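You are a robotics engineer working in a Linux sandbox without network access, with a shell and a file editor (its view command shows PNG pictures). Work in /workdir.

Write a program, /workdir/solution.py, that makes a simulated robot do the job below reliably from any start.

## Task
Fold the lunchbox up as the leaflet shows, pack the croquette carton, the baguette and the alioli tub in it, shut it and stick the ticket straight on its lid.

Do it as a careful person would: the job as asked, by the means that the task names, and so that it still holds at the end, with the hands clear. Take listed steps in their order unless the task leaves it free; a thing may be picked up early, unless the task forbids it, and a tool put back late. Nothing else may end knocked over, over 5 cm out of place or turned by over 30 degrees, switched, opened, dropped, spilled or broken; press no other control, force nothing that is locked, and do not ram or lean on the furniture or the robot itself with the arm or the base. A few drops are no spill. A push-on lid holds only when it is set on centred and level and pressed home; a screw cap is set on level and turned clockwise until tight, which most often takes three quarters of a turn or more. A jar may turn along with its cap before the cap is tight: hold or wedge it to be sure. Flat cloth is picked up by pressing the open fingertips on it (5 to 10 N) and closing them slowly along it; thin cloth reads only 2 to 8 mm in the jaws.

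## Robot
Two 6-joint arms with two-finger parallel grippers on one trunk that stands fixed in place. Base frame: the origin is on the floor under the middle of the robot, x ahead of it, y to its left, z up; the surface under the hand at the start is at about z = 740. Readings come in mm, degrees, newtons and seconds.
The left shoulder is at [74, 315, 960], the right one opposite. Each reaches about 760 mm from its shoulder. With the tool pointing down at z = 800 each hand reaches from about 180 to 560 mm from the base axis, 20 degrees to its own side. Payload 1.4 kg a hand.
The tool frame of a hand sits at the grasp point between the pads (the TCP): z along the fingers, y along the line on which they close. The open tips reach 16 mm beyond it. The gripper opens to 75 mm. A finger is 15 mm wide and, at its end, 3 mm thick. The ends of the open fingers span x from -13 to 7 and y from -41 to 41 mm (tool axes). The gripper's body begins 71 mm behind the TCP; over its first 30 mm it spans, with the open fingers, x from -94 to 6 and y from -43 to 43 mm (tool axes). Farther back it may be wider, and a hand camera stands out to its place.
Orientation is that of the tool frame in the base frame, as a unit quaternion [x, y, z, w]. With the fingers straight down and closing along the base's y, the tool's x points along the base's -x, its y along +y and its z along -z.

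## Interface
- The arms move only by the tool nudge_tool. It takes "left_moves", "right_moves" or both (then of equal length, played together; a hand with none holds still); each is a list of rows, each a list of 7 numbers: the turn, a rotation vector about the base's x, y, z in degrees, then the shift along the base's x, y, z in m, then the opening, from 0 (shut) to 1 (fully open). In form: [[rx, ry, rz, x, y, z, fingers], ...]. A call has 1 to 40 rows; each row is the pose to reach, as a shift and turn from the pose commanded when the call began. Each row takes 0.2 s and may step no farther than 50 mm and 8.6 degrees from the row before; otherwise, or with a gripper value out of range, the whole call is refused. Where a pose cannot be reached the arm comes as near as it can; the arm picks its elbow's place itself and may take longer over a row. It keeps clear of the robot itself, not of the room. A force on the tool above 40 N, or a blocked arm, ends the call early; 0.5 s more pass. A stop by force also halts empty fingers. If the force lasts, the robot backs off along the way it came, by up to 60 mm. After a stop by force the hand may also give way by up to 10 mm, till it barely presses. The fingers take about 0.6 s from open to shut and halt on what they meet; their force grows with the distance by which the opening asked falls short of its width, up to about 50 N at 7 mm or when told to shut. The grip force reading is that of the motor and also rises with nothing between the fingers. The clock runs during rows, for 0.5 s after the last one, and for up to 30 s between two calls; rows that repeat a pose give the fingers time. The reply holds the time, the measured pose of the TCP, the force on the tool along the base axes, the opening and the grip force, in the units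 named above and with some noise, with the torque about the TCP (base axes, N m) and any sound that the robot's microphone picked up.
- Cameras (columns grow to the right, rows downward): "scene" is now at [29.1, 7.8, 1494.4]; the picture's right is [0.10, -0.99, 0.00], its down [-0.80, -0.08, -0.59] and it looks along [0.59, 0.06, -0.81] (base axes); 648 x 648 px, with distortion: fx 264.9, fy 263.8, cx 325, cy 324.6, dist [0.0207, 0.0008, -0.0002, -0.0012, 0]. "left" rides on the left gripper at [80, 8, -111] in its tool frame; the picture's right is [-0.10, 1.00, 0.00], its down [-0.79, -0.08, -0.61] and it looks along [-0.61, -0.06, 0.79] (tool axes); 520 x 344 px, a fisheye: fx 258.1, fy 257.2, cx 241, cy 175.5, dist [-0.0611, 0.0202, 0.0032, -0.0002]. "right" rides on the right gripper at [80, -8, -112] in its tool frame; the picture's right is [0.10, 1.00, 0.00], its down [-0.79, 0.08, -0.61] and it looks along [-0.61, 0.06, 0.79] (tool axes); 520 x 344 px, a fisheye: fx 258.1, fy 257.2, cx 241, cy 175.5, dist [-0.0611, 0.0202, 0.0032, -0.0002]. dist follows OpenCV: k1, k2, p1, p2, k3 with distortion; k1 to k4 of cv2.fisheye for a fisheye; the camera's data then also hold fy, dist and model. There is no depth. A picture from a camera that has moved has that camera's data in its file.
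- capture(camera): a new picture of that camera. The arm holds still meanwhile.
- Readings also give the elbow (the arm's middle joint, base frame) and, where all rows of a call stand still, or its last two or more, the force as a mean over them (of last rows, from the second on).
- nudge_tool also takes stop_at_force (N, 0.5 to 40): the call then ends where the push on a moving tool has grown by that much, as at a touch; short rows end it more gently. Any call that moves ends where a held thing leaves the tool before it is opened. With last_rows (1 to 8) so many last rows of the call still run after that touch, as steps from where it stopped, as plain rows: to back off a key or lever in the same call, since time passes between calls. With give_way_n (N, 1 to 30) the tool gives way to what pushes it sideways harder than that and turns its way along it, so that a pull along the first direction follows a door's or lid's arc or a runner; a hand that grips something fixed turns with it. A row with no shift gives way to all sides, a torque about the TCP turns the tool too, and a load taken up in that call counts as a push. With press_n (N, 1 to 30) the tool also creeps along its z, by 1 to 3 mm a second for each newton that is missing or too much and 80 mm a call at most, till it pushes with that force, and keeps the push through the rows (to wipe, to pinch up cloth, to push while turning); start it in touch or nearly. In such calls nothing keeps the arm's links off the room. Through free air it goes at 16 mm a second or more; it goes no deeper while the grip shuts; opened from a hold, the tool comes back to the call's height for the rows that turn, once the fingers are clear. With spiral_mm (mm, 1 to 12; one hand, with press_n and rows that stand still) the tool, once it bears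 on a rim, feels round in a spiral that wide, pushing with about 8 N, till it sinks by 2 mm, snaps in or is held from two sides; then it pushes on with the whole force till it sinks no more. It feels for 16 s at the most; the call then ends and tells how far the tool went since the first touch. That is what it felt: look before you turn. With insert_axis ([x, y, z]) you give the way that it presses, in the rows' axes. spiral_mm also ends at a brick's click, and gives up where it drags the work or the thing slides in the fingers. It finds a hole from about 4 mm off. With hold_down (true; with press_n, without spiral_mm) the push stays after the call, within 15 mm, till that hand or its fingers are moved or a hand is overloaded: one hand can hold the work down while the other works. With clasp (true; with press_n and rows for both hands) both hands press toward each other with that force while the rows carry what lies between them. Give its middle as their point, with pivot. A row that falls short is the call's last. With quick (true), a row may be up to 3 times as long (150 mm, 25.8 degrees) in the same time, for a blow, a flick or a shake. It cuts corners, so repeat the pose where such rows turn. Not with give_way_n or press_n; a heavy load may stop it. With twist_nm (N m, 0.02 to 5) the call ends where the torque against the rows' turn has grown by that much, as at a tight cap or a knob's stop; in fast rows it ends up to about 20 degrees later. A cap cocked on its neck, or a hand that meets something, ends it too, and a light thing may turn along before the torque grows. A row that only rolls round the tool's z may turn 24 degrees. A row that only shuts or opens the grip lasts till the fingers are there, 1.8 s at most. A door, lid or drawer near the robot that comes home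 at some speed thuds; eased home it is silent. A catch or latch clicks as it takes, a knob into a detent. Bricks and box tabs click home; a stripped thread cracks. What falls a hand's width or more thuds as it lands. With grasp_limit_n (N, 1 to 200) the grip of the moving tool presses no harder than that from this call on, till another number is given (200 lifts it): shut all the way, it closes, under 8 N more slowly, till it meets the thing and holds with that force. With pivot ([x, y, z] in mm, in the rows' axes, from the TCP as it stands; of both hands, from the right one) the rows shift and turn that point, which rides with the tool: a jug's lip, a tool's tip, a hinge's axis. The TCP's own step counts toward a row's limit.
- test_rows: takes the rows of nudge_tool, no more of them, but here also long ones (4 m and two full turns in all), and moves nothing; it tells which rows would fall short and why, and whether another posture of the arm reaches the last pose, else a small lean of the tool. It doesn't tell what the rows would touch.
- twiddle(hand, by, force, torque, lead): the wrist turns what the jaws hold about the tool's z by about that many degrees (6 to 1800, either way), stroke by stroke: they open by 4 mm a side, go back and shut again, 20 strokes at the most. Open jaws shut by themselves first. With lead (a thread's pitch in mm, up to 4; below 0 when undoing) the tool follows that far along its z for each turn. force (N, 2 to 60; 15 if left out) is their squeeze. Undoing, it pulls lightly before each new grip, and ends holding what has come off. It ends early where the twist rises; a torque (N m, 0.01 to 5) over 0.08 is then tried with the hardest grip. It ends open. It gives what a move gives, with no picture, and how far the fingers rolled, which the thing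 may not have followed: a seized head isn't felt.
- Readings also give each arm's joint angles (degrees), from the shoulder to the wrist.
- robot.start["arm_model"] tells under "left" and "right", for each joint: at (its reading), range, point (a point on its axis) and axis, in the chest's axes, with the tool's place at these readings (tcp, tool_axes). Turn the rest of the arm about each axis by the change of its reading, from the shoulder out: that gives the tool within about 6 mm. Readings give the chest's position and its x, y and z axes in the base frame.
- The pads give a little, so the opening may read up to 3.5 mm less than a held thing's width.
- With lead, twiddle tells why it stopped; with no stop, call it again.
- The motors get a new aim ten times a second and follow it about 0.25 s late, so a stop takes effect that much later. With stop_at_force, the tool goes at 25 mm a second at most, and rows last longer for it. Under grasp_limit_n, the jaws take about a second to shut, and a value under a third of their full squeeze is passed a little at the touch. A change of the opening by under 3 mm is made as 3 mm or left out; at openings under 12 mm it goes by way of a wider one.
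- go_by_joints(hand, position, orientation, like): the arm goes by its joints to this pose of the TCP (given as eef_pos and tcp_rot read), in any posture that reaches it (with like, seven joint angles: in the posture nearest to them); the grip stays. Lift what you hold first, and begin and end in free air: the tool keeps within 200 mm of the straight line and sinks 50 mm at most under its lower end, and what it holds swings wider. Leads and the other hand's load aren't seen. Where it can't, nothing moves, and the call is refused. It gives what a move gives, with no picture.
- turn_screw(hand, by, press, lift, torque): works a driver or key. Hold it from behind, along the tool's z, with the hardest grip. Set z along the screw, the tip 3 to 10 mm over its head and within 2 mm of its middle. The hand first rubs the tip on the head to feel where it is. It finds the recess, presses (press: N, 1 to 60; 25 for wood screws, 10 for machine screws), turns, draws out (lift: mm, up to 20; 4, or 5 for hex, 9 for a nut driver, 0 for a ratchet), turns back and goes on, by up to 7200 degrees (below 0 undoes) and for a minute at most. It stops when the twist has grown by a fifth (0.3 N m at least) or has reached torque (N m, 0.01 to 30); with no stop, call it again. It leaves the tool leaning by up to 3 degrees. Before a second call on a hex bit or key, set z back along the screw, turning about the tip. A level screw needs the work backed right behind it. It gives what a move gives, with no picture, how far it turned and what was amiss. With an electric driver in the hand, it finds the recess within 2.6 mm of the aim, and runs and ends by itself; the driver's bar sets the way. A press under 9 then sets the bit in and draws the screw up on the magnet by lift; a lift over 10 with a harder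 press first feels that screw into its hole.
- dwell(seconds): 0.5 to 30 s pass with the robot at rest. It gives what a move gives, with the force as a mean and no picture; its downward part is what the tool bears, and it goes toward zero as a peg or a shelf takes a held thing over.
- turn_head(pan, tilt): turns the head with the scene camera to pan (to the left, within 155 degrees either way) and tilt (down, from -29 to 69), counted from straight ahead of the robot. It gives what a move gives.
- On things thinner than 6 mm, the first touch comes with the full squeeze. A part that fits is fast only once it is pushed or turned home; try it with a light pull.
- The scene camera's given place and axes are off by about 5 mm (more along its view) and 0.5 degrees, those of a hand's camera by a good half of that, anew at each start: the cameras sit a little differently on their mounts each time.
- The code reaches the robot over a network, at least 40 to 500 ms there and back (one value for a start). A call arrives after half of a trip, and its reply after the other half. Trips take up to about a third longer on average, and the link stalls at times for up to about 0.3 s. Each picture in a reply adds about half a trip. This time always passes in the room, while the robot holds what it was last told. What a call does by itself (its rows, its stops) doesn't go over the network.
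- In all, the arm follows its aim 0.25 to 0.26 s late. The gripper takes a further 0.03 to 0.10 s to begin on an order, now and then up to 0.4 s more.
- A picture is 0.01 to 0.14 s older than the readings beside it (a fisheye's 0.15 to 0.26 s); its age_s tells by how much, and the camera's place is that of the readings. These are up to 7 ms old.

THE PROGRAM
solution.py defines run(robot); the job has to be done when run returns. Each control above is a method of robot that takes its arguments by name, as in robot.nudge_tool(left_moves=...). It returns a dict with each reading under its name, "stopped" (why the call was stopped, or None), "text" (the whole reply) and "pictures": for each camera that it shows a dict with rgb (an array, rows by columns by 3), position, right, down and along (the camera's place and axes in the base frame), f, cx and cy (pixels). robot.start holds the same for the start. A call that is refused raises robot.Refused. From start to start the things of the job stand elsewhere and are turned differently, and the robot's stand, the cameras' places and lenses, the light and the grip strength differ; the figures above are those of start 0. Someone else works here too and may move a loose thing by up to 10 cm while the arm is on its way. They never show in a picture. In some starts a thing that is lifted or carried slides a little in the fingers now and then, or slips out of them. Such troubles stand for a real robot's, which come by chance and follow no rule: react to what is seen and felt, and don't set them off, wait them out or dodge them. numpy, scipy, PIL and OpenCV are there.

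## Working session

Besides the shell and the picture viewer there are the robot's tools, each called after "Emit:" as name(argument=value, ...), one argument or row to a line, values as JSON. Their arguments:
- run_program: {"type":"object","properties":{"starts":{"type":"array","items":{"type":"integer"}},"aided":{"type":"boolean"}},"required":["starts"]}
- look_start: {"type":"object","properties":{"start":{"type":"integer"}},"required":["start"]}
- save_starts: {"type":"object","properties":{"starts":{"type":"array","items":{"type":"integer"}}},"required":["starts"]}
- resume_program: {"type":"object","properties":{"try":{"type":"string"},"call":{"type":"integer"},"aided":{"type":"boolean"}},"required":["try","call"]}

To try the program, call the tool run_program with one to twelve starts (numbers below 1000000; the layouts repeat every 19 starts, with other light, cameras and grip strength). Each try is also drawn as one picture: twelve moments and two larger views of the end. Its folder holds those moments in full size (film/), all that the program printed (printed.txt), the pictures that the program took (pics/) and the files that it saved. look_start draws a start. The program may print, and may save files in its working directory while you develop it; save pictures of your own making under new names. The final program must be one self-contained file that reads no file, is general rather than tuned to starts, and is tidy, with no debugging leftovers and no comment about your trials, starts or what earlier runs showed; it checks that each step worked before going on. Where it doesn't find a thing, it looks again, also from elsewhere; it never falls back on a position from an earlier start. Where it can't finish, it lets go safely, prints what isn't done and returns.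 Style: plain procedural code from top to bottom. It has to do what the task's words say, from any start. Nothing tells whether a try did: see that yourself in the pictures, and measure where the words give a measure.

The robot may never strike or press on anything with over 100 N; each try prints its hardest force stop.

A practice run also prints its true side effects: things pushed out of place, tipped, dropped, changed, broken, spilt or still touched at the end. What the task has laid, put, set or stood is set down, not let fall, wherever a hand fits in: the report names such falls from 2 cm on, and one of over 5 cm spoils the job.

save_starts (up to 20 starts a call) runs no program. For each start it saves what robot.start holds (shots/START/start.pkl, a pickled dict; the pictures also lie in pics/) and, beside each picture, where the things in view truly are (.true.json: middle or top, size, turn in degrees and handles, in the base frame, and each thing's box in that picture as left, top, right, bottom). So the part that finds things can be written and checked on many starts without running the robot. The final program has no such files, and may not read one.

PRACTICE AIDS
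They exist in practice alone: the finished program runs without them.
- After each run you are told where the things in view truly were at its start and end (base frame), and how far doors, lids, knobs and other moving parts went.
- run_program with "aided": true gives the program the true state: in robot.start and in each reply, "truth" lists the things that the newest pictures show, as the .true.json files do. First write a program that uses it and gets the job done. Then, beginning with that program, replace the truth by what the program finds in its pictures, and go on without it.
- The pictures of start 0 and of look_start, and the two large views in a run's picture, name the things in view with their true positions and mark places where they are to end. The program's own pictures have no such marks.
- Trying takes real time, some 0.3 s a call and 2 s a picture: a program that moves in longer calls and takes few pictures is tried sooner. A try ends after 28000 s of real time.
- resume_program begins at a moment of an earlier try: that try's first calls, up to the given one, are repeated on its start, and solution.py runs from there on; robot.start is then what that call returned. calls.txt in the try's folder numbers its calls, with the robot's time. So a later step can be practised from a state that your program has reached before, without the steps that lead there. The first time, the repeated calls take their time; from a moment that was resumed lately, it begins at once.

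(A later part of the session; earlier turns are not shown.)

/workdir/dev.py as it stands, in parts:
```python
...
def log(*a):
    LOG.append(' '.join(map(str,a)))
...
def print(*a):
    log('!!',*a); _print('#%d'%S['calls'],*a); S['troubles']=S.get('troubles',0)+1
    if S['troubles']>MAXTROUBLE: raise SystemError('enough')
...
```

```bash
cd /workdir && cat dev.py mk.py
```

```text
# ================================================================ DEV
import pickle, base64, time, traceback, copy
np.set_printoptions(precision=1, suppress=True, linewidth=220)
A=np.array
SHORT={'right front ear':'right front ear','left front ear':'left front ear','right back ear':'right back ear','left back ear':'left back ear','front wall':'front','back wall':'back','right outer wall':'right outer','left outer wall':'left outer','right wall top':'right top','left wall top':'left top','right inner wall':'right inner','left inner wall':'left inner','lid':'lid','tuck flap':'tuck','right lid wing':'right wing','left lid wing':'left wing'}
PIV={'lunchbox front wall':(-61.5,0),'lunchbox back wall':(61.5,0),'lunchbox left outer wall':(0,103.2),'lunchbox right outer wall':(0,-103.2)}
D=dict(views=[],events=[]); LOG=[]
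def log(*a):
    LOG.append(' '.join(map(str,a)))
def brief(a): return ' '.join(f"{''.join(w[0] for w in k.split()).upper() if ' ' in k else k}={v:.0f}" for k,v in sorted(a.items()) if abs(v)>1.5 and not (abs(v-90)<2.5 and ('ear' in k or S['folds'].get('left inner',0)>80 and k not in('lid','tuck') and 'wing' not in k)))
def true_box(T):
    if 'lunchbox' not in T: return None
    b=T['lunchbox']; yaw=wrapped(b['yaw']+90,180)
    k=cos(b['tilt']); P=A([(0,0)]+[PIV[n] for n in PIV if n in T],float); P[:,0]=61.5+(P[:,0]-61.5)*k
    Q=A([b['centre'][:2]]+[T[n]['pivot'][:2] for n in PIV if n in T],float)
    p,q=P-P.mean(0),Q-Q.mean(0); z=((p[:,0]-1j*p[:,1])*(q[:,0]+1j*q[:,1])).sum()+3000*np.exp(1j*np.radians(yaw))
    yaw=np.degrees(np.angle(z)); return np.r_[Q.mean(0)-turned(yaw)[:2,:2]@P.mean(0),yaw]
def gauged(x):
    a,b=S.get('gauge',(np.zeros(3),np.zeros(3)))
    return np.r_[b[:2]+turned(b[2]-a[2])[:2,:2]@(x[:2]-a[:2]),x[2]+b[2]-a[2]]
def true_state(T):
    f={SHORT[t['name'][9:]]:t['now'] for t in T.values() if 'now' in t}; x=true_box(T); things={}; more={}
    if x is not None: f['base']=float(T['lunchbox']['tilt']); x=gauged(x)
    for n in SIZES:
        if n in T: things[n]=gauged(vec(*T[n]['centre'][:2],T[n]['yaw']+90*(n=='ticket'))); more[n]=(T[n]['centre'][2]-740,T[n]['tilt'])
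    return dict(box=x,folds=f,things=things,more=more)
def probe(tag,*args):
    out=['  %-9s #%d t%.0f'%(tag,S['calls'],S['last']['time'])]
    for h in args:
        if isinstance(h,str) and h in HANDS:
            p,R=tip_pose(h); g,Rg=goal_pose(h); B=turned(S['box'][2])
            out+=[h[0],in_box(p).round().astype(int),'e',(p-g)@B,'r%.0f'%norm(rotvec(R@Rg.T)),'F',(A(S['last'][h+'_contact_force'])@B).round().astype(int),'g',gap_of(h)]
        else: out.append(h)
    if S['last'].get('truth') and 'gauge' in S:
        t=true_state({t['name']:t for t in S['last']['truth']}); out+=['|','' if t['box'] is None else t['box']-S['box'],brief(t['folds'])]
    log(*out)
class Counting:
    def __init__(s,r): s.r=r; s.start=r.start; s.Refused=r.Refused
    def __getattr__(s,n):
        f=getattr(s.r,n)
        def g(**k):
            S['calls']+=1; r=f(**k)
            if n=='capture': S['T'].update({t['name']:t for t in r.get('truth') or []})
            else:
                S['T']={}
                for l in r['text'].split('\n'):
                    if l.startswith(('heard','stopped')) or 'out of reach' in l: log('    >> #%d'%S['calls'],l[:90])
            return r
        return g
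_snap=snap
def snap(camera):
    v=_snap(camera)
    pic={k:v[k] for k in ('position','right','down','along','f','fy','cx','cy','dist','model')}; pic['rgb']=cv2.imencode('.png',v['rgb'],[cv2.IMWRITE_PNG_COMPRESSION,1])[1]
    D['views'].append(dict(camera=camera,pic=pic,q={h:S[h]['q'] for h in HANDS},gaps={h:gap_of(h) for h in HANDS},call=S['calls']))
    return v
def state(): return copy.deepcopy({k:v for k,v in S.items() if k not in('robot','last','T')})
def recorded(kind,real,cheat):
    def f(*args,**kw):
        if S.get('inside'): return real(*args,**kw)
        e=dict(kind=kind,args=args,before=state(),first=len(D['views']),step=S.get('step')); D['events'].append(e); S['inside']=1; t0=time.process_time(); r=None
        try:
            if kind in CHEAT or real is None:
                take(S['robot'].dwell(seconds=0.5))
                for c in ('scene',)+HANDS: snap(c)
                return cheat(true_state(S['T']),*args)
            r=real(*args,**kw); return r
        finally:
            S['inside']=0; t=true_state(S['T']); e.update(last=len(D['views']),truth=t,after=state())
            if kind in('look','survey'):
                log(' ',kind,'e%d #%d'%(len(D['events'])-1,S['calls']),S['box'],'moved',S['box']-e['before']['box'],brief(S['folds']),*(['| ERR',S['box']-t['box'],' '.join('%s%+.0f'%(k,fold(k)-v) for k,v in t['folds'].items() if abs(fold(k)-v)>3)] if kind not in CHEAT and t['box'] is not None else []),'%.1fs'%(time.process_time()-t0))
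            else:
                log(' ',kind,*args,'e%d #%d'%(len(D['events'])-1,S['calls']),r,*['%s%s'%(n[:3],p.round().astype(int))+('' if n not in t['things'] else ' err%s z%.0f t%.0f'%(np.r_[(p-t['things'][n])[:2],wrapped(p[2]-t['things'][n][2],180)*(n!='alioli tub')],*t['more'][n])) for n,p in S['things'].items() if n!='feeder' and (not args or n in args)])
            if kind=='look' and S['packed']: log('     in box',*['%s%s y%.0f z%.0f t%.0f'%(n[:3],in_box(above(p,0))[:2].round(),wrapped(p[2]-S['box'][2]-90*(n!='ticket'),180),*t['more'][n]) for n,p in t['things'].items() if norm(in_box(above(p,0)))<130])
    return f
def cheat_look(t):
    if t['box'] is not None: S['box']=t['box']
    S['folds'].update(t['folds'])
def cheat_things(t,*a):
    S['things'].update(t['things']); p=S['things']['ticket']; S['things']['feeder']=p+43*vec(cos(p[2]),sin(p[2]),0)
look=recorded('look',globals().get('look'),cheat_look); survey=recorded('survey',globals().get('survey'),cheat_look)
_things=recorded('things',globals().get('find_things'),cheat_things); spot=recorded('spot',globals().get('spot'),cheat_things)
def find_things():
    park(*HANDS); _things()
_scene=calibrate_scene
def calibrate_scene():
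    _scene(); t=true_box(S['T'])
    if t is not None: S['gauge']=(t,S['box'])
    log('  scene',S['box'],t,S['scene']['calibration'])
STEPS[0]=(STEPS[0][0],calibrate_scene,*STEPS[0][2:])
_setup=setup
def setup(robot):
    if STATE: S.update(pickle.loads(base64.b64decode(STATE))); S.update(robot=Counting(robot),last=robot.start,T={})
    else: _setup(Counting(robot)); S.update(calls=0,T={})
_perform=perform; _print=print
def print(*a):
    log('!!',*a); _print('#%d'%S['calls'],*a); S['troubles']=S.get('troubles',0)+1
    if S['troubles']>MAXTROUBLE: raise SystemError('enough')
def perform(*step):
    i=[s[0] for s in STEPS].index(step[0])
    if i<FIRST: return True
    S['step']=i; S['troubles']=0; pickle.dump(state(),open('ckpt_%d.pkl'%i,'wb'))
    if i>LAST: raise SystemError('last step')
    log('=====',i,step[0],'#%d'%S['calls'],'t%.0f'%S['last']['time']); return _perform(*step)
_run=run
def run(robot):
    try: _run(robot)
    except SystemError as e: _print('END',e,S['step'])
    except Exception: log(traceback.format_exc()); _print(traceback.format_exc()[-400:])
    finally:
        open('log.txt','w').write('\n'.join(LOG)+'\n'); pickle.dump(D,open('data.pkl','wb'))
import sys,glob,base64,pickle,argparse,re
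p=argparse.ArgumentParser(); p.add_argument('--first',type=int,default=0); p.add_argument('--last',type=int,default=99); p.add_argument('--run'); p.add_argument('--cheat',default=''); p.add_argument('--trouble',type=int,default=99); p.add_argument('--final',action='store_true')
a=p.parse_args(); state=''
s=''.join(open(f).read() for f in sorted(glob.glob('src/*.py')))
if a.final: s=''.join(l for l in s.splitlines(True) if not l.lstrip().startswith('probe('))
else:
    if a.first:
        b=open('runs/%s/ckpt_%d.pkl'%(a.run,a.first),'rb').read(); state=base64.b64encode(b).decode(); print('resume',a.run,'call',pickle.loads(b)['calls'])
    s+=f'\nFIRST,LAST,MAXTROUBLE,CHEAT,STATE={a.first},{a.last},{a.trouble},{a.cheat.split(",")},"{state}"\n'+open('dev.py').read()
compile(s,'s','exec'); open('solution.py','w').write(s)
```

```bash
cd /workdir && cut -c1-190 runs/072_start5/log.txt | head -150
```

```text
===== 0 find the lunchbox #0 t0
  scene [356.9  11.2  -3.8] [352.   15.   -3.9] [ 0.  -0.1  0.   0.  -0.1 -1.1]
===== 1 calibrate the left arm #2 t4
  scene [357.1  11.6  -3.8] [352.   15.   -3.9] [ 0.  -0.1  0.   0.  -0.1 -0.9]
  arm       #32 t50 [ 0.1 -0.1  0.   0.2  0.5  3.6  0.2 -0.  -0.  -1.4  0.6 -1.3  0.2  0.2 -0.3  7.7 -1.2  1.1] 2084 2594 | [ 0.  0. -0.] 
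===== 2 calibrate the right arm #32 t50
  scene [357.1  12.4  -3.8] [352.   15.   -3.9] [ 0.  -0.1  0.1  0.  -0.1 -1.6]
  arm       #62 t98 [ 0.1 -0.2  0.5  3.   1.3 -0.5 -0.1  0.3  0.  -0.4 -1.8 -2.  -0.4  0.3  0.2 20.8  0.9 -1.1] 2026 2515 | [0. 0. 0.] 
===== 3 make room #62 t98
  things e0 #67 None bag[666 352 151] err[0. 0. 0.] z15 t0 cro[654 223 -86] err[0. 0. 0.] z16 t0 ali[470 388  42] err[0. 0. 0.] z22 t0 tic[ 604 -300   -8] err[0. 0. 0.] z75 t0
  station   #67 t104 [2.9 0.  0. ] [np.float64(4.8504354648191566), np.float64(9.387385466459989)] | [0. 0. 0.] 
  things e1 #71 None bag[666 352 151] err[0. 0. 0.] z15 t0 cro[654 223 -86] err[0. 0. 0.] z16 t0 ali[470 388  42] err[0. 0. 0.] z22 t0 tic[ 604 -300   -8] err[0. 0. 0.] z75 t0
===== 4 fold the left back ear #71 t106
  look e2 #76 [357.1  12.4  -3.8] moved [0. 0. 0.]  0.2s
  slid      #78 t117 l [ 1 78  3] e [ 5.8  1.8 -0.2] r1 F [ 4  2 11] g 0.0 r [  0 -77   2] e [ 5.1 -0.7 -1.3] r1 F [3 2 7] g 0.0 | [11.4  4.6 -1.6] 
  slid      #79 t118 l [-1 78  3] e [ 3.8  1.5 -0.1] r1 F [6 1 7] g 0.0 r [ -2 -77   2] e [ 3.  -0.7 -1.4] r1 F [3 1 6] g 0.0 | [10.1  4.4 -1.6] 
  slid      #80 t119 l [-4 77  3] e [ 0.7  0.7 -0.1] r0 F [4 2 9] g 0.0 r [ -5 -77   2] e [ 0.3 -1.3 -1.3] r0 F [5 1 7] g 0.0 | [ 7.4  3.4 -1.6] 
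  look e3 #85 [334.    2.9  -1.6] moved [ 6.1  2.9 -1.6]  0.2s
  look e4 #91 [334.    3.   -1.6] moved [ 0.   0.1 -0. ]  0.2s
  anchored  #92 t129 r [ 82 -66  -1] e [-2.6 -3.  -4.9] r1 F [ 0  0 20] g 9.9 | [0. 0. 0.] 
  edge      #97 t137 l [ 87 115   5] e [-0.7 -2.2  1.2] r1 F [-1  7  2] g 75.0 | [0. 0. 0.] 
  up        #98 t140 l [90 68 60] e [ 2.4 -8.8  1. ] r2 F [-4  3  0] g 74.4 | [0. 0. 0.] LBE=26
  flat      #99 t143 l [79 60  8] e [-9.  10.6 -6.9] r3 F [-1  1  8] g 25.2 | [0. 0. 0.] LBE=26
  look e5 #105 [334.    3.   -1.6] moved [0. 0. 0.] LBE=26 0.2s
!! fold the left back ear: it did not take
  survey e6 #116 [334.1   3.   -1.6] moved [ 0.1 -0.  -0. ] LBE=26 0.2s
  look e7 #122 [334.    3.   -1.6] moved [-0.1  0.   0. ] LBE=26 0.2s
  anchored  #123 t172 r [ 83 -65  -1] e [-1.9 -1.6 -4.7] r1 F [ 1  0 20] g 9.9 | [0. 0. 0.] 
  edge      #129 t180 l [ 87 102   7] e [ -0.5 -15.2   2.7] r3 F [-1  3  4] g 75.0 | [0. 0. 0.] LBE=33
  up        #130 t183 l [87 70 58] e [-0.6 -7.  -0.3] r2 F [-5  3  0] g 75.0 | [0. 0. 0.] LBE=80
  flat      #131 t186 l [83 56 12] e [-4.8  7.  -3. ] r2 F [-1  2  9] g 24.9 | [0. 0. 0.] LBE=172
  look e8 #137 [334.    3.   -1.6] moved [0. 0. 0.]  0.2s
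===== 5 fold the right back ear #137 t191
  look e9 #143 [334.    3.   -1.6] moved [0. 0. 0.]  0.2s
  anchored  #144 t198 l [83 64  1] e [-2.4  1.3 -2.6] r1 F [ 2  0 22] g 9.6 | [0. 0. 0.] 
  edge      #151 t208 r [  87 -115    5] e [-0.5  2.3  0.9] r1 F [-1 -6  1] g 75.0 | [0. 0. 0.] 
  up        #152 t211 r [ 87 -71  60] e [-1.   6.2  1.3] r2 F [-4 -3  1] g 74.7 | [0. 0. 0.] RBE=32
  flat      #153 t214 r [ 80 -61   7] e [ -8.1 -11.8  -8.5] r3 F [-1 -2  8] g 24.3 | [0. 0. 0.] RBE=32
  look e10 #159 [334.    3.   -1.6] moved [0. 0. 0.] RBE=32 0.2s
!! fold the right back ear: it did not take
  survey e11 #170 [334.1   3.   -1.6] moved [ 0.1 -0.  -0. ] RBE=32 0.2s
  look e12 #176 [334.    3.   -1.6] moved [-0.1  0.   0. ] RBE=32 0.3s
  anchored  #177 t243 l [83 65  1] e [-2.3  1.7 -2.6] r1 F [ 1  0 21] g 9.6 | [0. 0. 0.] 
  edge      #183 t251 r [ 93 -90   9] e [ 4.8 26.9  5.1] r6 F [-2 -1  1] g 75.0 | [0. 0. 0.] RBE=48
  up        #184 t255 r [ 89 -70  59] e [ 0.6  7.2 -0.1] r2 F [-4 -4  0] g 75.0 | [0. 0. 0.] RBE=81
  flat      #185 t258 r [ 84 -57  11] e [-3.9 -8.  -4.2] r2 F [-1 -1  9] g 24.9 | [0. 0. 0.] RBE=172
  look e13 #191 [334.    3.   -1.6] moved [0. 0. 0.]  0.2s
===== 6 crease the back wall #191 t262
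  gripped   #199 t273 r [  94 -100   31] e [-0.1 -0.8 -0.3] r0 F [-4 -1  1] g 2.1 | [-0.2 -2.1  0.3] 
  raised    #200 t277 r [  49 -100   45] e [-4.8 -0.9 -0.8] r2 F [-2  0 10] g 2.1 | [-9.2 -3.2  3. ] back=56
  gripped   #207 t285 l [53 98 46] e [-0.1 -1.2  0.2] r0 F [0 1 0] g 2.1 | [-5.8 -3.1  2.3] back=57
  carried   #208 t286 l [54 99 45] e [ 0.  -0.  -0.4] r1 F [-3  3  3] g 2.1 | [-6.6 -3.7  2.2] back=57
  raised    #210 t291 l [31 98 38] e [-0.  -1.2  3.7] r1 F [-1  1  7] g 2.1 | [-4.1 -3.9  1.5] back=90
  look e14 #216 [392.1  -3.2   1.2] moved [-0.7 -3.2  1.2] back=38 0.2s
===== 7 crease the front wall #216 t298
  pinched   #223 t311 l [-91  84   0] e [-1.4 -0.5 -2.1] r0 F [-2  1 24] g 69.6 | [-0.1 -0.   0. ] 
  tipped    #225 t314 l [-84  83  15] e [ 2.7 -0.8 -2.5] r1 F [-5  1 21] g 68.1 | [-0.2  0.1  0. ] back=37 front=28
  look e15 #232 [392.2  -3.3   1.2] moved [ 0.1 -0.   0. ] back=38 front=8 0.2s
  pinched   #240 t330 l [-91  84   1] e [-2.  -0.3 -2.1] r0 F [-1  0 23] g 69.9 | [-0.2 -0.  -0. ] front=8
  tipped    #243 t335 l [-81  84  20] e [ 0.7 -0.2 -4.5] r1 F [-3  1 20] g 58.8 | [ 1.5 -0.1 -0.2] back=36 front=47
  look e16 #250 [394.   -3.3   1.2] moved [ 1.8  0.  -0. ] back=38 front=21 0.2s
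  pinched   #258 t351 l [-87  84   1] e [-1.5  0.4 -2. ] r0 F [-2  0 22] g 69.0 | [-0.2 -0.3 -0.2] front=22
  tipped    #261 t357 l [-76  84  20] e [ 0.6  0.1 -4.5] r1 F [-1 -2 19] g 54.0 | [ 2.8 -0.3 -0.2] back=35 front=66
  gripped   #268 t367 r [-78 -45  41] e [2.3 1.  1.9] r1 F [2 0 0] g 2.7 | [ 2.8 -0.3 -0.2] front=65
  carried   #273 t378 r [-68 -44  43] e [3.9 2.4 0.7] r1 F [-2  0  1] g 2.7 | [8.5 1.5 0. ] back=35 front=72
  look e17 #278 [376.3   1.4   0.1] moved [5.5 1.4 0.1] back=35 front=73 0.2s
  anchored  #279 t384 l [16 56  3] e [-3.8  0.9 -1.8] r1 F [-1 -1 14] g 9.9 | [0. 0. 0.] back=35 front=73
  stroke    #280 t388 r [-26 -46  25] e [ 3.5  0.2 -4.2] r1 F [-4 -2 14] g 2.7 | [-0.4 -0.   0. ] back=35 front=139 LFE=-6 RFE=-6
  look e18 #286 [375.8   1.3   0. ] moved [-0.5 -0.1 -0.1] back=35 front=71 0.2s
===== 8 fold the right front ear #286 t395
  swept     #292 t404 r [-63 -76  43] e [-10.3   0.8  -2.2] r2 F [-1 -3  0] g 43.5 | [0.1 0.1 0.1] back=35 front=72 RFE=2
  clamped   #293 t406 r [-64 -72  46] e [-4.4 -0.1  1.1] r1 F [1 1 1] g 8.1 | [0.1 0.1 0.1] back=35 front=87 RFE=2
  look e19 #298 [375.9   1.4   0.1] moved [0.1 0.1 0.1] back=35 front=71 RFE=2 0.2s
!! fold the right front ear: it did not take
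  survey e20 #309 [376.4   5.7  -0.2] moved [ 0.5  4.3 -0.2] back=35 front=71 RFE=2 0.3s
  look e21 #314 [376.4   5.9  -0.3] moved [ 0.   0.1 -0.1] back=35 front=71 RFE=2 0.2s
  anchored  #315 t432 l [16 58  3] e [-4.   2.6 -1.6] r1 F [ 1 -1 16] g 10.2 | [0. 0. 0.] back=35 front=71
  swept     #319 t441 r [-58 -77  45] e [-4.9 -0.6 -0.1] r1 F [-2 -2  1] g 43.8 | [ 0.9 -0.2  0.3] back=35 front=77 RFE=129
  clamped   #320 t444 r [-61 -73  47] e [-1.3 -1.4  1.6] r1 F [2 1 1] g 8.1 | [0.3 0.1 0.1] back=35 front=90 RFE=172
  look e22 #325 [376.7   6.   -0.2] moved [0.3 0.1 0.1] back=35 front=71 0.2s
===== 9 fold the left front ear #325 t447
  look e23 #332 [376.8   6.   -0.3] moved [ 0.1 -0.1 -0.1] back=35 front=71 0.2s
  anchored  #333 t458 r [ 17 -58   1] e [-3.4 -2.6 -3.8] r1 F [ 0  0 13] g 9.3 | [0. 0. 0.] back=35 front=71
  swept     #339 t469 l [-58  76  45] e [-4.7 -0.8 -0.1] r1 F [-1  3  2] g 43.8 | [-0.1  0.1  0.1] back=35 front=78 LFE=129 RFE=88
  clamped   #340 t471 l [-62  73  47] e [-1.9  1.   1.7] r1 F [2 0 0] g 9.0 | [-0.3  0.1  0.1] back=35 front=89 LFE=172 RFE=88
  look e24 #345 [375.9   5.4   0.1] moved [-0.9 -0.6  0.3] back=35 front=71 LFE=87 RFE=88 0.2s
===== 10 crease the left side #345 t475
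  edge      #352 t485 l [-21 195   6] e [-0.6  0.4  1.7] r0 F [-1  7  2] g 75.0 | [-0.2 -0.   0.2] back=35 front=71 LFE=87 RFE=88
  up        #353 t490 l [-16  98 124] e [  3.6 -12.4   2.8] r3 F [-4  2  0] g 74.7 | [0. 0. 0.] back=34 front=71 LFE=87 RFE=88
  up        #354 t492 l [-18  48 114] e [  2.4 -13.6   3.2] r3 F [-4  2 -1] g 74.7 | [0. 0. 0.] back=34 front=71 LFE=87 RFE=88
  look e25 #359 [375.8   5.4   0.2] moved [-0.1  0.   0.1] back=34 front=71 LFE=87 LI=-2 LO=38 LT=3 RFE=88 0.2s
===== 11 crease the right side #359 t495
  look e26 #366 [375.7   5.3   0.2] moved [-0.1 -0.1  0.1] back=34 front=71 LFE=87 LI=-2 LT=3 RFE=88 0.2s
  anchored  #367 t505 l [16 56  2] e [-3.6  0.9 -1.9] r1 F [-1 -1 15] g 9.0 | [0. 0. 0.] back=34 front=71 LFE=87 LI=-2 LT=3 RFE=88
  edge      #373 t513 r [ -19 -195    6] e [0.9 0.2 1.7] r1 F [-1 -7  1] g 75.0 | [0. 0. 0.] back=34 front=71 LFE=87 LT=3 RFE=88
  up        #374 t517 r [ -17 -104  124] e [3.  6.8 2.3] r2 F [-3 -3 -1] g 74.7 | [0. 0. 0.] back=34 front=71 LFE=87 LT=3 RFE=88 RI=9 RO=53 RT=28
  up        #375 t519 r [-18 -55 115] e [1.6 7.1 3.9] r2 F [-4 -3  1] g 74.7 | [0. 0. 0.] back=34 front=71 LFE=87 LT=3 RFE=88 RI=8 RO=80 RT=26
  look e27 #380 [375.7   5.3   0.2] moved [0. 0. 0.] back=34 front=71 LFE=87 LI=-2 LT=3 RFE=88 RO=38 RT=14 0.2s
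===== 12 close the right side #380 t523
  look e28 #387 [375.8   5.4   0.3] moved [0.1 0.1 0.1] back=34 front=71 LFE=87 LI=-2 LT=3 RFE=88 RO=37 RT=14 0.2s
  gripped   #392 t536 r [ 71 -99  45] e [-0.8  0.4 -0.3] r0 F [1 0 0] g 2.1 | [-0.3 -0.7  0.1] back=34 front=71 LFE=87 RFE=88 RO=37 RT=14
  raised    #393 t540 r [  26 -101   32] e [-5.7 -1.7 -2.8] r1 F [-2 -1  8] g 2.1 | [-2.5 -2.   0.5] back=88 front=71 RFE=88 RO=36 RT=14
  light     #399 t547 l [  1 101  33] e [-3.7  1.7 -0.9] r1 F [-1  2  0] g 2.4 | [-1.7 -2.   0.9] LBE=87 LFE=87 LT=3 RFE=88 RO=36 RT=14
  drag      #400 t549 l [12 98 32] e [ 4.  -1.3  4.9] r2 F [-5  2  7] g 2.4 | [ 4.7  1.  -2.2] LBE=93 LFE=94 LT=3 RBE=88 RFE=88 RO=36 RT=14
  drag      #401 t550 l [19 95 31] e [ 8.8 -4.6 11.8] r3 F [-9  4 11] g 2.4 | [10.3 -0.7 -4.1] LBE=94 LFE=96 LT=3 RBE=87 RFE=88 RO=36 RT=14
  drag      #402 t552 l [27 91 24] e [15.3 -8.5 12.9] r4 F [-4  1  9] g 3.0 | [15.  -3.  -5.5] LBE=95 LFE=97 LT=4 RBE=86 RFE=87 RO=27 RT=14
  tight     #403 t553 l [27 91 24] e [15.  -8.2 12.8] r4 F [-1  0 10] g 2.1 | [15.  -3.  -5.5] LBE=95 LFE=97 LT=4 RBE=86 RFE=87 RO=27 RT=14
  carried   #404 t555 l [22 94 24] e [ 9.7 -5.5 13.4] r3 F [-4  1 12] g 2.1 r [  32 -105   35] e [ 0.3 -5.5 -0.5] r1 F [-2 -3  1] g 2.1 | [11.2 -1.5 -4.4] LBE=94 LFE=96 LT=4 RBE=86 RFE=87 RO
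  look e29 #409 [414.7  -2.5  -3.6] moved [13.8 -2.5 -3.6] back=90 front=70 LBE=94 LFE=95 LT=4 RFE=88 RO=37 RT=14 0.2s
  roll 20   #420 t571 r [  15 -148   88] e [1.3 2.6 2.2] r1 F [ 1 -2  1] g 0.0 | [2.4 0.7 0.9] LBE=93 LFE=94 LT=4 RBE=87 RFE=87 RI=8 RO=53 RT=25
  roll 28   #423 t575 r [   9 -123   93] e [-5.3 -3.4 -4.6] r1 F [-1 -3  0] g 0.0 | [1.7 1.  0.1] LBE=93 LFE=94 LT=4 RFE=87 RI=5 RO=71 RT=20
  roll 40   #426 t578 r [ 12 -99  93] e [-2.2 -4.1 -3.2] r1 F [-2 -4  1] g 19.8 | [2.7 1.  0.6] LBE=93 LFE=94 LT=4 RFE=93 RI=6 RO=90 RT=24
  roll 65   #428 t580 r [ 17 -93  84] e [ 3.5 -0.7 -0.7] r1 F [-2 -4  4] g 44.4 | [5.7 2.  1.7] LBE=93 LFE=93 LT=4 RFE=98 RI=12 RO=90 RT=50
  roll 90   #430 t582 r [ 18 -92  75] e [3.7 2.5 4.1] r2 F [ 1 -1  5] g 60.3 | [5.7 2.  1.7] LBE=93 LFE=93 LT=4 RFE=98 RI=32 RO=90 RT=50
  roll 115  #432 t584 r [ 13 -84  56] e [-0.6  8.5  0.8] r2 F [0 2 6] g 54.3 | [5.7 2.  1.7] LBE=93 LFE=93 LT=4 RFE=93 RI=79 RO=90 RT=32
  roll 140  #434 t586 r [ 13 -84  50] e [-1.   7.1  9.6] r2 F [-7  0 17] g 39.9 | [5.7 2.3 1.7] LBE=93 LFE=93 LT=4 RI=98 RO=89 RT=22
  roll 150  #436 t588 r [ 23 -84  49] e [ 9.4  7.4 19.9] r3 F [-8 -3 20] g 37.8 | [11.1  1.7  3.9] LT=4 RI=104 RO=90 RT=18
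  roll 158  #438 t590 r [ 29 -83  48] e [15.1  9.  29.3] r5 F [-11  -5  25] g 35.7 | [14.4  2.4  5.4] LT=4 RI=106 RO=90 RT=17
  squeezed  #439 t593 r [ 40 -79  51] e [26.3 20.5 36.6] r9 F [-6 -6 14] g 28.8 | [22.4  8.   7.1] LT=4 RBE=93 RI=110 RO=90 RT=16
  squeezed  #441 t596 r [ 40 -79  49] e [26.4 20.7 34.2] r9 F [-4 -4 13] g 28.8 | [22.4  8.   7.1] LT=4 RI=112 RO=90 RT=19
  squeezed  #443 t600 r [ 39 -80  46] e [25.1 19.9 31.1] r8 F [-3 -5 12] g 29.1 | [22.4  8.   7. ] LT=4 RI=113 RO=90 RT=23 RW=-2
  squeezed  #445 t604 r [ 39 -81  45] e [24.8 19.3 30.5] r8 F [-5 -5 12] g 27.0 | [22.4  8.   7. ] LT=4 RI=113 RO=90 RT=26 RW=-2
!! close the right side: the right side would not close
  survey e30 #457 [436.1   5.2   3.4] moved [21.4  7.7  7. ] back=90 front=70 LBE=94 LFE=87 LT=4 RFE=87 RI=67 RO=51 RT=26 0.2s
  look e31 #463 [436.1   5.2   3.4] moved [0. 0. 0.] back=90 front=70 LFE=87 LT=4 RFE=87 RI=67 RO=51 RT=26 0.2s
  gripped   #470 t634 r [ 38 -89  43] e [ 6.1 10.7  8.3] r4 F [ 0 -1  3] g 3.3 | [50.1 32.8 20.1] base=2 front=64 LFE=87 LT=4 RFE=73 RI=66 RO=48 RT=25
  raised    #471 t635 r [ 34 -92  37] e [1.5 7.5 1.7] r4 F [-3 -2  6] g 3.3 | [48.7 30.6 18.3] back=43 front=66 LFE=87 LT=4 RFE=74 RI=66 RO=48 RT=25
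  light     #477 t643 l [  5 100  40] e [0.1 0.7 5.2] r1 F [-1  1  2] g 3.3 | [48.5 31.3 18.1] front=66 LFE=60 LT=4 RFE=74 RI=66 RO=48 RT=25
  drag      #478 t644 l [  8 101  28] e [0.5 1.6 0.2] r0 F [-2  2  2] g 0.0 | [48.5 31.3 18.1] front=66 LFE=56 LT=4 RFE=74 RI=66 RO=48 RT=25
  drag      #479 t645 l [  9 104  15] e [-1.6  4.3 -4.8] r1 F [-2  3  0] g 0.0 | [48.5 31.3 18.1] front=66 LFE=52 LT=4 RFE=74 RI=66 RO=48 RT=25
  drag      #480 t646 l [ 10 103   6] e [-1.8  3.8 -5. ] r1 F [-3  3  3] g 0.0 | [48.5 31.5 18. ] front=66 LFE=59 LT=4 RFE=74 RI=66 RO=48 RT=25
  tight     #481 t648 l [  9 102   6] e [-3.3  2.7 -5.3] r1 F [0 1 3] g 0.0 | [48.5 31.5 18. ] front=66 LFE=59 LT=4 RFE=74 RI=66 RO=48 RT=25
!! close the right side: the left hand missed the ears
  survey e32 #492 [485.9  40.8  22.2] moved [49.8 35.6 18.8] back=89 front=90 LFE=67 LT=4 RFE=87 RI=67 RO=51 RT=26 0.2s
  look e33 #498 [486.   40.9  22.3] moved [0.1 0.2 0.1] back=89 front=90 LFE=67 LT=4 RFE=74 RI=54 RO=46 RT=19 0.2s
  gripped   #505 t679 r [ 36 -94  40] e [3.9 5.5 4.5] r2 F [-1  0  1] g 2.4 | [51.  41.1 11.9] back=42 front=65 LFE=68 LT=4 RFE=80 RI=66 RO=43 RT=25
  raised    #506 t680 r [ 30 -91  33] e [-1.6  8.4 -2.1] r3 F [ 1 -1  5] g 2.4 | [48.6 41.1 10.9] back=42 front=65 LFE=68 LT=4 RFE=81 RI=66 RO=43 RT=25
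  light     #512 t687 l [ 10 105  13] e [-2.4  5.3  1.6] r1 F [-2  1  2] g 3.3 | [49.5 40.7 11.1] front=65 LFE=99 LT=4 RFE=80 RI=66 RO=43 RT=25
  drag      #513 t688 l [ 10 105  12] e [-2.4  5.4  1.2] r1 F [-4  1  6] g 3.3 | [49.6 40.9 11. ] front=65 LFE=100 LT=4 RFE=80 RI=66 RO=43 RT=25
  drag      #514 t689 l [  9 104  12] e [-2.6  5.2  1. ] r1 F [-3  2  6] g 3.3 | [49.6 41.1 10.9] front=65 LFE=100 LT=4 RFE=80 RI=66 RO=43 RT=25
  drag      #515 t689 l [  9 105  11] e [-2.7  5.5  0.4] r1 F [-2  0  8] g 3.3 | [49.8 41.2 11.1] front=65 LFE=100 LT=4 RFE=80 RI=66 RO=43 RT=25
  tight     #516 t691 l [ 10 105  12] e [-2.3  6.1  0.6] r1 F [-2  0  8] g 3.3 | [49.8 41.2 11.1] front=65 LFE=100 LT=4 RFE=80 RI=66 RO=43 RT=25
  carried   #517 t695 l [ 17 110   9] e [ 4.7 10.4 -2.3] r3 F [ 1 -1  5] g 3.0 r [ 36 -86  38] e [ 4.  13.   3.1] r3 F [ 2  2 -2] g 2.1 | [68.9 24.2  9.9] front=64 LFE=98 LT=4 RFE=81 RI=66 R
  look e34 #522 [467.   22.2   8.2] moved [66.1 22.2  8.2] back=42 front=64 LFE=97 LT=4 RFE=81 RI=62 RO=46 RT=23 0.2s
  roll 20   #532 t710 r [  16 -117   82] e [1.9 1.  2.9] r1 F [-1 -1  1] g 0.0 | [-0.9 -1.1 -0.3] front=64 LFE=96 LT=4 RFE=81 RI=68 RO=53 RT=25
  roll 28   #535 t713 r [ 16 -93  80] e [ 1.6  0.2 -0.3] r1 F [-3 -1  3] g 0.0 | [-0.9 -1.1 -0.3] front=64 LFE=96 LT=4 RBE=94 RFE=81 RI=70 RO=66 RT=26
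  roll 40   #538 t717 r [ 14 -77  76] e [0.4 2.7 2.5] r2 F [-3 -2  4] g 20.1 | [-0.9 -1.4 -0.3] front=64 LFE=96 LT=4 RBE=105 RFE=82 RI=74 RO=72 RT=28
  roll 65   #540 t719 r [   9 -109   64] e [ -4.9 -20.6  -8.3] r4 F [-2 -1  3] g 45.0 | [-0.9 -1.4 -0.3] front=65 LFE=96 LT=4 RBE=80 RFE=78 RI=78 RO=49 RT=30
  roll 90   #542 t721 r [  6 -96  65] e [-8.5 -1.5 -5.5] r2 F [ 2 -3  2] g 60.0 | [-0.9 -1.4 -0.3] front=65 LFE=96 LT=4 RBE=80 RFE=78 RI=78 RO=45 RT=32
  roll 115  #544 t723 r [ 26 -89  67] e [12.3  2.7 12.3] r4 F [-2 -3  7] g 54.6 | [-0.9 -1.4 -0.3] front=65 LFE=96 LT=4 RBE=87 RFE=78 RI=78 RO=50 RT=32
```

```bash
cd /workdir && cat > tmp/lg.py <<'E'
# usage: lg.py RUNGLOB steps(comma) [maxlines] [regex]
import sys,re,glob
steps=[int(s) for s in sys.argv[2].split(',')] if sys.argv[2]!='-' else range(99); mx=int(sys.argv[3]) if len(sys.argv)>3 else 40; rx=sys.argv[4] if len(sys.argv)>4 else ''
for f in sorted(glob.glob('runs/%s/log.txt'%sys.argv[1])):
    print('##',f.split('/')[1]); step=-1; old={}; n=0
    for l in open(f):
        l=l.rstrip()
        if l.startswith('====='): step=int(l.split()[1]); n=0; 
        if rx and not re.search(rx,l) and not l.startswith('!!'): continue
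        if step not in steps: continue
        new={k:int(v) for k,v in re.findall(r'(\w+)=(-?\d+)',l)}
        l=re.sub(r' ?\w+=-?\d+','',l); ch=[]
        for k,v in new.items():
            if abs(old.get(k,999)-v)>2: ch.append('%s%d'%(k,v)); old[k]=v
        if new:
            for k in list(old):
                if k not in new: ch.append(k+'.'); del old[k]
        l=re.sub(r' \d+\.\ds$','',l); l=re.sub(r'(#\d+) t\d+',r'\1',l)
        l=re.sub(r'\[([-\d. ]+)\]',lambda m:'['+','.join('%d'%round(float(x)) for x in m.group(1).split())+']',l)
        l=l.replace('moved [0,0,0]','').replace('| [0,0,0]','|').replace(' e [','e[').replace(' F [','F[')
        n+=1
        if n<=mx: print(re.sub(' +',' ',l).strip(),*ch)
E
python3 tmp/lg.py '072*' 4,5 9 'edge|up |flat' ; grep -n "def lift_flap" -A32 tmp/v1/steps.py | head -60; grep -n "^def " tmp/v1/steps.py
```

```text
## 072_start0
edge #177 l [86,116,4]e[-2,-1,0] r1F[-3,9,1] g 74.9 |
up #178 l [88,72,59]e[0,-6,0] r1F[-4,2,0] g 74.9 | LBE29
flat #179 l [81,60,7]e[-7,11,-8] r3F[0,1,7] g 24.8 |
!! fold the left back ear: it did not take
edge #266 l [90,93,8]e[2,-24,4] r5F[-1,2,0] g 74.6 | LBE46
up #267 l [88,71,59]e[0,-6,0] r2F[-3,2,0] g 74.6 | LBE82
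flat #268 l [82,57,12]e[-6,7,-4] r2F[0,0,9] g 24.8 | LBE172
edge #344 r [87,-114,5]e[-1,4,1] r1F[-2,-6,2] g 74.9 | LBE86
up #345 r [89,-70,61]e[1,8,2] r2F[-5,-4,1] g 74.9 | RBE24
flat #346 r [79,-62,7]e[-9,-13,-9] r3F[0,-1,8] g 24.8 |
!! fold the right back ear: it did not take
edge #391 r [92,-95,12]e[4,22,8] r5F[-2,-3,0] g 74.9 | RBE42
up #392 r [88,-72,59]e[0,5,0] r2F[-5,-4,-1] g 74.9 | RBE78
flat #393 r [83,-56,11]e[-5,-7,-4] r2F[1,0,8] g 24.8 | RBE172
## 072_start1
edge #188 l [87,114,5]e[-1,-3,1] r1F[-1,6,2] g 74.9 |
up #189 l [86,74,61]e[-2,-3,2] r1F[-4,2,1] g 74.9 | LBE76
flat #190 l [82,56,13]e[-6,7,-3] r2F[-1,1,10] g 25.0 | LBE172
edge #210 r [87,-116,5]e[-1,1,1] r1F[-1,-7,0] g 74.9 |
up #211 r [87,-76,61]e[-1,1,2] r1F[-4,-3,1] g 74.5 | RBE76 LBE.
flat #212 r [80,-59,8]e[-8,-10,-7] r3F[0,-1,8] g 24.6 | RBE38
!! fold the right back ear: it did not take
edge #243 r [89,-94,8]e[1,24,4] r5F[-1,-2,1] g 74.9 | RBE45
up #244 r [88,-71,58]e[0,6,-1] r2F[-5,-4,-1] g 74.9 | RBE81
flat #245 r [84,-56,12]e[-4,-7,-3] r1F[0,-1,9] g 25.0 | RBE172
## 072_start13
edge #271 l [85,115,5]e[-3,-2,1] r1F[-1,7,2] g 74.9 |
up #272 l [85,77,61]e[-3,-1,2] r1F[-6,4,2] g 74.9 | LBE73
flat #273 l [83,55,13]e[-5,6,-3] r2F[-1,2,11] g 24.6 | LBE172
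edge #293 r [88,-116,5]e[0,1,1] r0F[-2,-7,1] g 74.9 |
up #294 r [87,-77,60]e[-1,0,2] r1F[-4,-4,2] g 74.9 | RBE75 LBE.
flat #295 r [83,-56,12]e[-5,-7,-3] r2F[-1,-1,8] g 24.6 | RBE172
## 072_start16
edge #162 l [90,115,5]e[2,-2,1] r1F[-2,7,0] g 75.0 |
up #163 l [90,69,60]e[2,-8,2] r2F[-4,2,1] g 74.9 | LBE29
flat #164 l [79,61,7]e[-9,11,-9] r3F[0,2,8] g 24.8 |
!! fold the left back ear: it did not take
edge #195 l [94,89,8]e[6,-28,4] r6F[-1,3,0] g 74.9 | LBE50
up #196 l [89,70,60]e[0,-7,1] r2F[-3,5,0] g 74.9 | LBE82
flat #197 l [82,57,11]e[-6,8,-5] r2F[0,2,8] g 24.8 | LBE172
edge #217 r [88,-115,5]e[0,2,1] r1F[-2,-7,3] g 75.0 |
up #218 r [87,-72,60]e[-1,5,1] r1F[-4,-2,0] g 74.8 | RBE32 LBE.
flat #219 r [79,-60,8]e[-9,-11,-7] r3F[-1,-2,9] g 24.7 |
!! fold the right back ear: it did not take
edge #250 r [88,-97,7]e[0,20,3] r4F[-1,-3,3] g 74.8 | RBE40
up #251 r [87,-71,58]e[-1,7,0] r2F[-4,-3,0] g 74.8 | RBE80
flat #252 r [82,-56,12]e[-6,-7,-3] r2F[0,-1,10] g 24.7 | RBE172
## 072_start2
edge #166 l [87,115,5]e[-1,-2,1] r1F[1,7,1] g 75.0 |
up #167 l [89,70,59]e[1,-7,0] r1F[-5,2,0] g 74.5 | LBE29
flat #168 l [80,60,8]e[-8,10,-8] r3F[-1,1,8] g 24.3 |
!! fold the left back ear: it did not take
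edge #213 l [88,99,7]e[0,-18,3] r3F[1,2,3] g 75.0 | LBE38
up #214 l [86,71,59]e[-2,-6,0] r2F[-4,3,0] g 75.0 | LBE80
flat #215 l [82,56,12]e[-6,7,-3] r2F[0,2,9] g 24.9 | LBE172
edge #235 r [87,-115,4]e[-1,2,0] r1F[-3,-8,0] g 75.0 |
up #236 r [88,-69,59]e[0,8,1] r1F[-4,-2,0] g 75.0 | RBE30 LBE.
flat #237 r [79,-61,8]e[-9,-12,-8] r4F[-1,-1,8] g 24.9 |
!! fold the right back ear: it did not take
edge #268 r [90,-91,7]e[2,27,3] r5F[-1,-2,2] g 75.0 | RBE47
up #269 r [88,-69,59]e[0,8,0] r2F[-4,-3,-1] g 74.9 | RBE82
flat #270 r [82,-57,12]e[-6,-8,-4] r2F[0,-2,9] g 24.9 | RBE172
## 072_start5
edge #97 l [87,115,5]e[-1,-2,1] r1F[-1,7,2] g 75.0 |
up #98 l [90,68,60]e[2,-9,1] r2F[-4,3,0] g 74.4 | LBE26
flat #99 l [79,60,8]e[-9,11,-7] r3F[-1,1,8] g 25.2 |
!! fold the left back ear: it did not take
edge #129 l [87,102,7]e[0,-15,3] r3F[-1,3,4] g 75.0 | LBE33
up #130 l [87,70,58]e[-1,-7,0] r2F[-5,3,0] g 75.0 | LBE80
flat #131 l [83,56,12]e[-5,7,-3] r2F[-1,2,9] g 24.9 | LBE172
edge #151 r [87,-115,5]e[0,2,1] r1F[-1,-6,1] g 75.0 |
up #152 r [87,-71,60]e[-1,6,1] r2F[-4,-3,1] g 74.7 | RBE32 LBE.
flat #153 r [80,-61,7]e[-8,-12,-8] r3F[-1,-2,8] g 24.3 |
!! fold the right back ear: it did not take
edge #183 r [93,-90,9]e[5,27,5] r6F[-2,-1,1] g 75.0 | RBE48
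up #184 r [89,-70,59]e[1,7,0] r2F[-4,-4,0] g 75.0 | RBE81
flat #185 r [84,-57,11]e[-4,-8,-4] r2F[-1,-1,9] g 24.9 | RBE172
7:def go(hand, *ways, **options):
14:def brace(hand, force, point, torque=0.0):
21:def follow(hand, *ways, limit=5.0, stride=12.0, braced=False, **options):
43:def sin(a):
47:def cos(a):
51:def gap_of(hand, expected):
58:def eased(hand, p, R):
68:def hover(hand, p, R=None, grip=None, speed=250):
72:def park(hand):
77:def land(hand, p, R, grip, height=110):
83:def lift(hand, height=130, R=None):
88:def drag(hand, x, y, yaw, u=0.0):
105:def relax(hand):
110:def anchor(hand, u, v, swing=0, gap=40, press=18, camera=180, tilt=0):
116:def check(tag, hand):
121:def find_edge(hand, p, R, push):
128:def pad_way(s, u, reach, height, force, gap=75, lean=6, pitch=0, finger=1, **options):
135:def step_place():
139:def fold_back_ear(hand):
161:def step_back_ears():
166:def set_angle(fold, angle):
170:def on_ear(hand, angle, grip=None, press=0.0, moment=0.0, **options):
178:def grip_ear(hand, angle, lag):
187:def turn_wall(hand, top, rest, press=3.0):
192:def leave_ear(hand):
200:def step_back_wall():
217:def pinch(hand, hinge, outward, length, camera, top, swing, first):
246:def let_go(hand, R):
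253:def step_front_lift():
263:def step_front_crease():
314:def fold_front_ear(hand):
336:def side_point(outer, curl, length):
342:def on_side(hand, outer, curl, length, force, u=0, **options):
348:def raise_side(hand):
361:def roll_side(hand):
377:def latch_side(hand):
409:def check3(tag, hand):
414:def hold_base(hand):
418:def swap_anchor(hand):
424:def step_front_ears():
432:def step_raise_sides():
442:def step_hold_walls():
468:def step_right_roll():
472:def step_right_latch():
476:def step_left_roll():
```

```bash
cd /workdir && for s in 0 1 2 13; do python3 tmp/lg.py 072_start$s 6,7 30 'raised|tipped|stroke|look|>>' ; done
```

```text
## 072_start0
look e40 #404 [326,38,3] LBE86
look e41 #413 [328,38,3] moved [1,-2,3]
look e42 #418 [328,38,3]
look e43 #427 [332,37,5] moved [6,-3,5]
look e44 #432 [332,37,5]
look e45 #441 [331,38,4] moved [4,-2,4] RBE80
look e46 #446 [331,38,4]
look e47 #455 [330,39,4] moved [3,-1,4]
raised #464 r [47,-101,42]e[-7,-2,-3] r2F[0,0,4] g 2.0 | [-7,-4,1] back56 LBE. RBE.
raised #474 l [29,99,37]e[-2,-1,2] r1F[-2,0,7] g 2.0 | [-4,-4,1] back89
look e48 #480 [386,38,1] moved [-6,-2,1] back38
look e49 #485 [386,38,1]
look e50 #494 [387,38,1] moved [-13,-2,1] back22 LBE83 RBE84
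look e51 #499 [387,38,1]
look e52 #508 [394,41,0] moved [-6,1,0] RBE76
tipped #518 l [-85,84,13]e[3,-1,-4] r2F[-3,1,20] g 68.3 | [-1,0,0] front28 back. RBE.
look e53 #525 [394,41,0] back22 front8 RBE76
tipped #536 l [-79,84,20]e[3,0,-4] r2F[-3,0,21] g 64.0 | front50 RBE.
look e54 #543 [394,41,0] front22 RBE76
tipped #554 l [-76,81,16]e[1,-2,-8] r1F[-2,-1,19] g 47.2 | [1,-1,0] front76 RBE.
look e55 #571 [370,42,0] moved [1,2,0] RBE76
stroke #573 r [-22,-46,27]e[8,0,-2] r2F[-3,-2,13] g 2.6 | [-1,0,0] front138 LFE-5 RFE-5
look e56 #579 [370,42,-1] moved [-1,0,0] front71 LFE. RFE.
## 072_start1
raised #259 r [50,-100,44]e[-4,-1,-1] r2F[-2,0,7] g 2.0 | [-8,-1,2] back57
raised #269 l [29,98,37]e[-2,-1,2] r0F[-2,0,7] g 2.0 | [-7,0,-1] back89
look e17 #275 [390,-1,0] moved [2,-1,0] back38
tipped #286 l [-86,83,15]e[2,-1,-3] r1F[-4,2,22] g 67.1 | front28
look e18 #293 [390,-1,0] front9
tipped #304 l [-77,83,16]e[5,-1,-8] r1F[-2,1,18] g 47.6 | [3,-1,0] front18
look e19 #311 [394,-1,-1] moved [4,0,0]
tipped #320 l [-78,82,20]e[1,-1,-5] r1F[-3,0,20] g 53.8 | [2,0,0] back35 front65
look e20 #337 [370,0,-1] moved [4,0,-1] front74
stroke #339 r [-23,-45,24]e[0,-3,0] r1F[-4,-3,15] g 2.3 | front140 LFE-8 RFE-8
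look e21 #345 [370,0,-1] front72 LFE. RFE.
## 072_start2
raised #285 r [47,-100,43]e[-6,0,-3] r2F[-2,0,8] g 2.1 | [-11,-2,2] back56
raised #295 l [31,96,40]e[0,-4,5] r1F[-1,0,8] g 2.1 | [-7,-6,1] back90
look e22 #301 [382,-1,0] moved [-10,-1,0] back38
look e23 #306 [382,-1,0]
look e24 #315 [385,-2,1] moved [-14,-2,1] back27 LBE84 RBE84
look e25 #320 [385,-2,1]
look e26 #329 [387,-2,1] moved [-12,-2,1] back22 LBE81
look e27 #334 [387,-2,1]
look e28 #343 [392,0,0] moved [-7,0,0]
tipped #354 l [-86,83,14]e[2,0,-3] r1F[-5,2,21] g 67.6 | front28 back. RBE.
look e29 #361 [393,0,-1] back21 front8 RBE82
tipped #371 l [-83,84,20]e[0,0,-4] r1F[-3,0,20] g 58.5 | [1,0,0] front45 RBE.
look e30 #378 [394,0,-1] moved [1,0,0] front19 RBE82
tipped #389 l [-79,84,19]e[0,0,-5] r1F[-3,-1,21] g 53.0 | [2,-1,0] front66 RBE.
look e31 #406 [372,-1,0] moved [3,-1,0] front73 RBE82
stroke #408 r [-26,-45,26]e[-2,-2,2] r1F[-3,-2,15] g 2.7 | [-1,0,0] front139 LFE-6 RFE-6
look e32 #414 [372,-1,-1] moved [-1,0,0] front71 LFE. RFE.
## 072_start13
raised #310 r [49,-101,44]e[-5,-1,-1] r2F[-2,-1,7] g 2.0 | [-9,-2,3] back56
raised #320 l [31,99,38]e[0,0,4] r0F[-3,0,8] g 2.0 | [-4,-2,1] back90
look e23 #326 [390,-1,0] moved [-3,-1,0] back38
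tipped #337 l [-74,82,6]e[15,-3,-12] r4F[0,1,19] g 22.6 | [-2,-1,0]
look e24 #344 [396,-2,-2] moved [6,-1,-2]
tipped #354 l [-87,82,15]e[2,-2,-2] r1F[-3,1,22] g 69.4 | back35 front28
look e25 #361 [396,-2,-2] back38 front9
tipped #372 l [-83,84,21]e[1,-1,-3] r1F[-4,1,21] g 60.1 | [2,-1,0] back34 front47
>> #373 stopped in row 3 (left hand): the held thing left the tool; the commanded pose is now the
look e26 #380 [399,-2,-2] moved [3,-1,0] back38 front20
tipped #391 l [-75,84,20]e[3,0,-5] r1F[-3,-1,20] g 53.4 | [1,0,0] back34 front74
look e27 #408 [372,-1,-1] moved [1,-1,-1]
stroke #410 r [-27,-45,26]e[3,1,-3] r1F[-4,0,12] g 2.7 | front139 LFE-7 RFE-7
look e28 #416 [372,-1,-1] front71 LFE. RFE.
```

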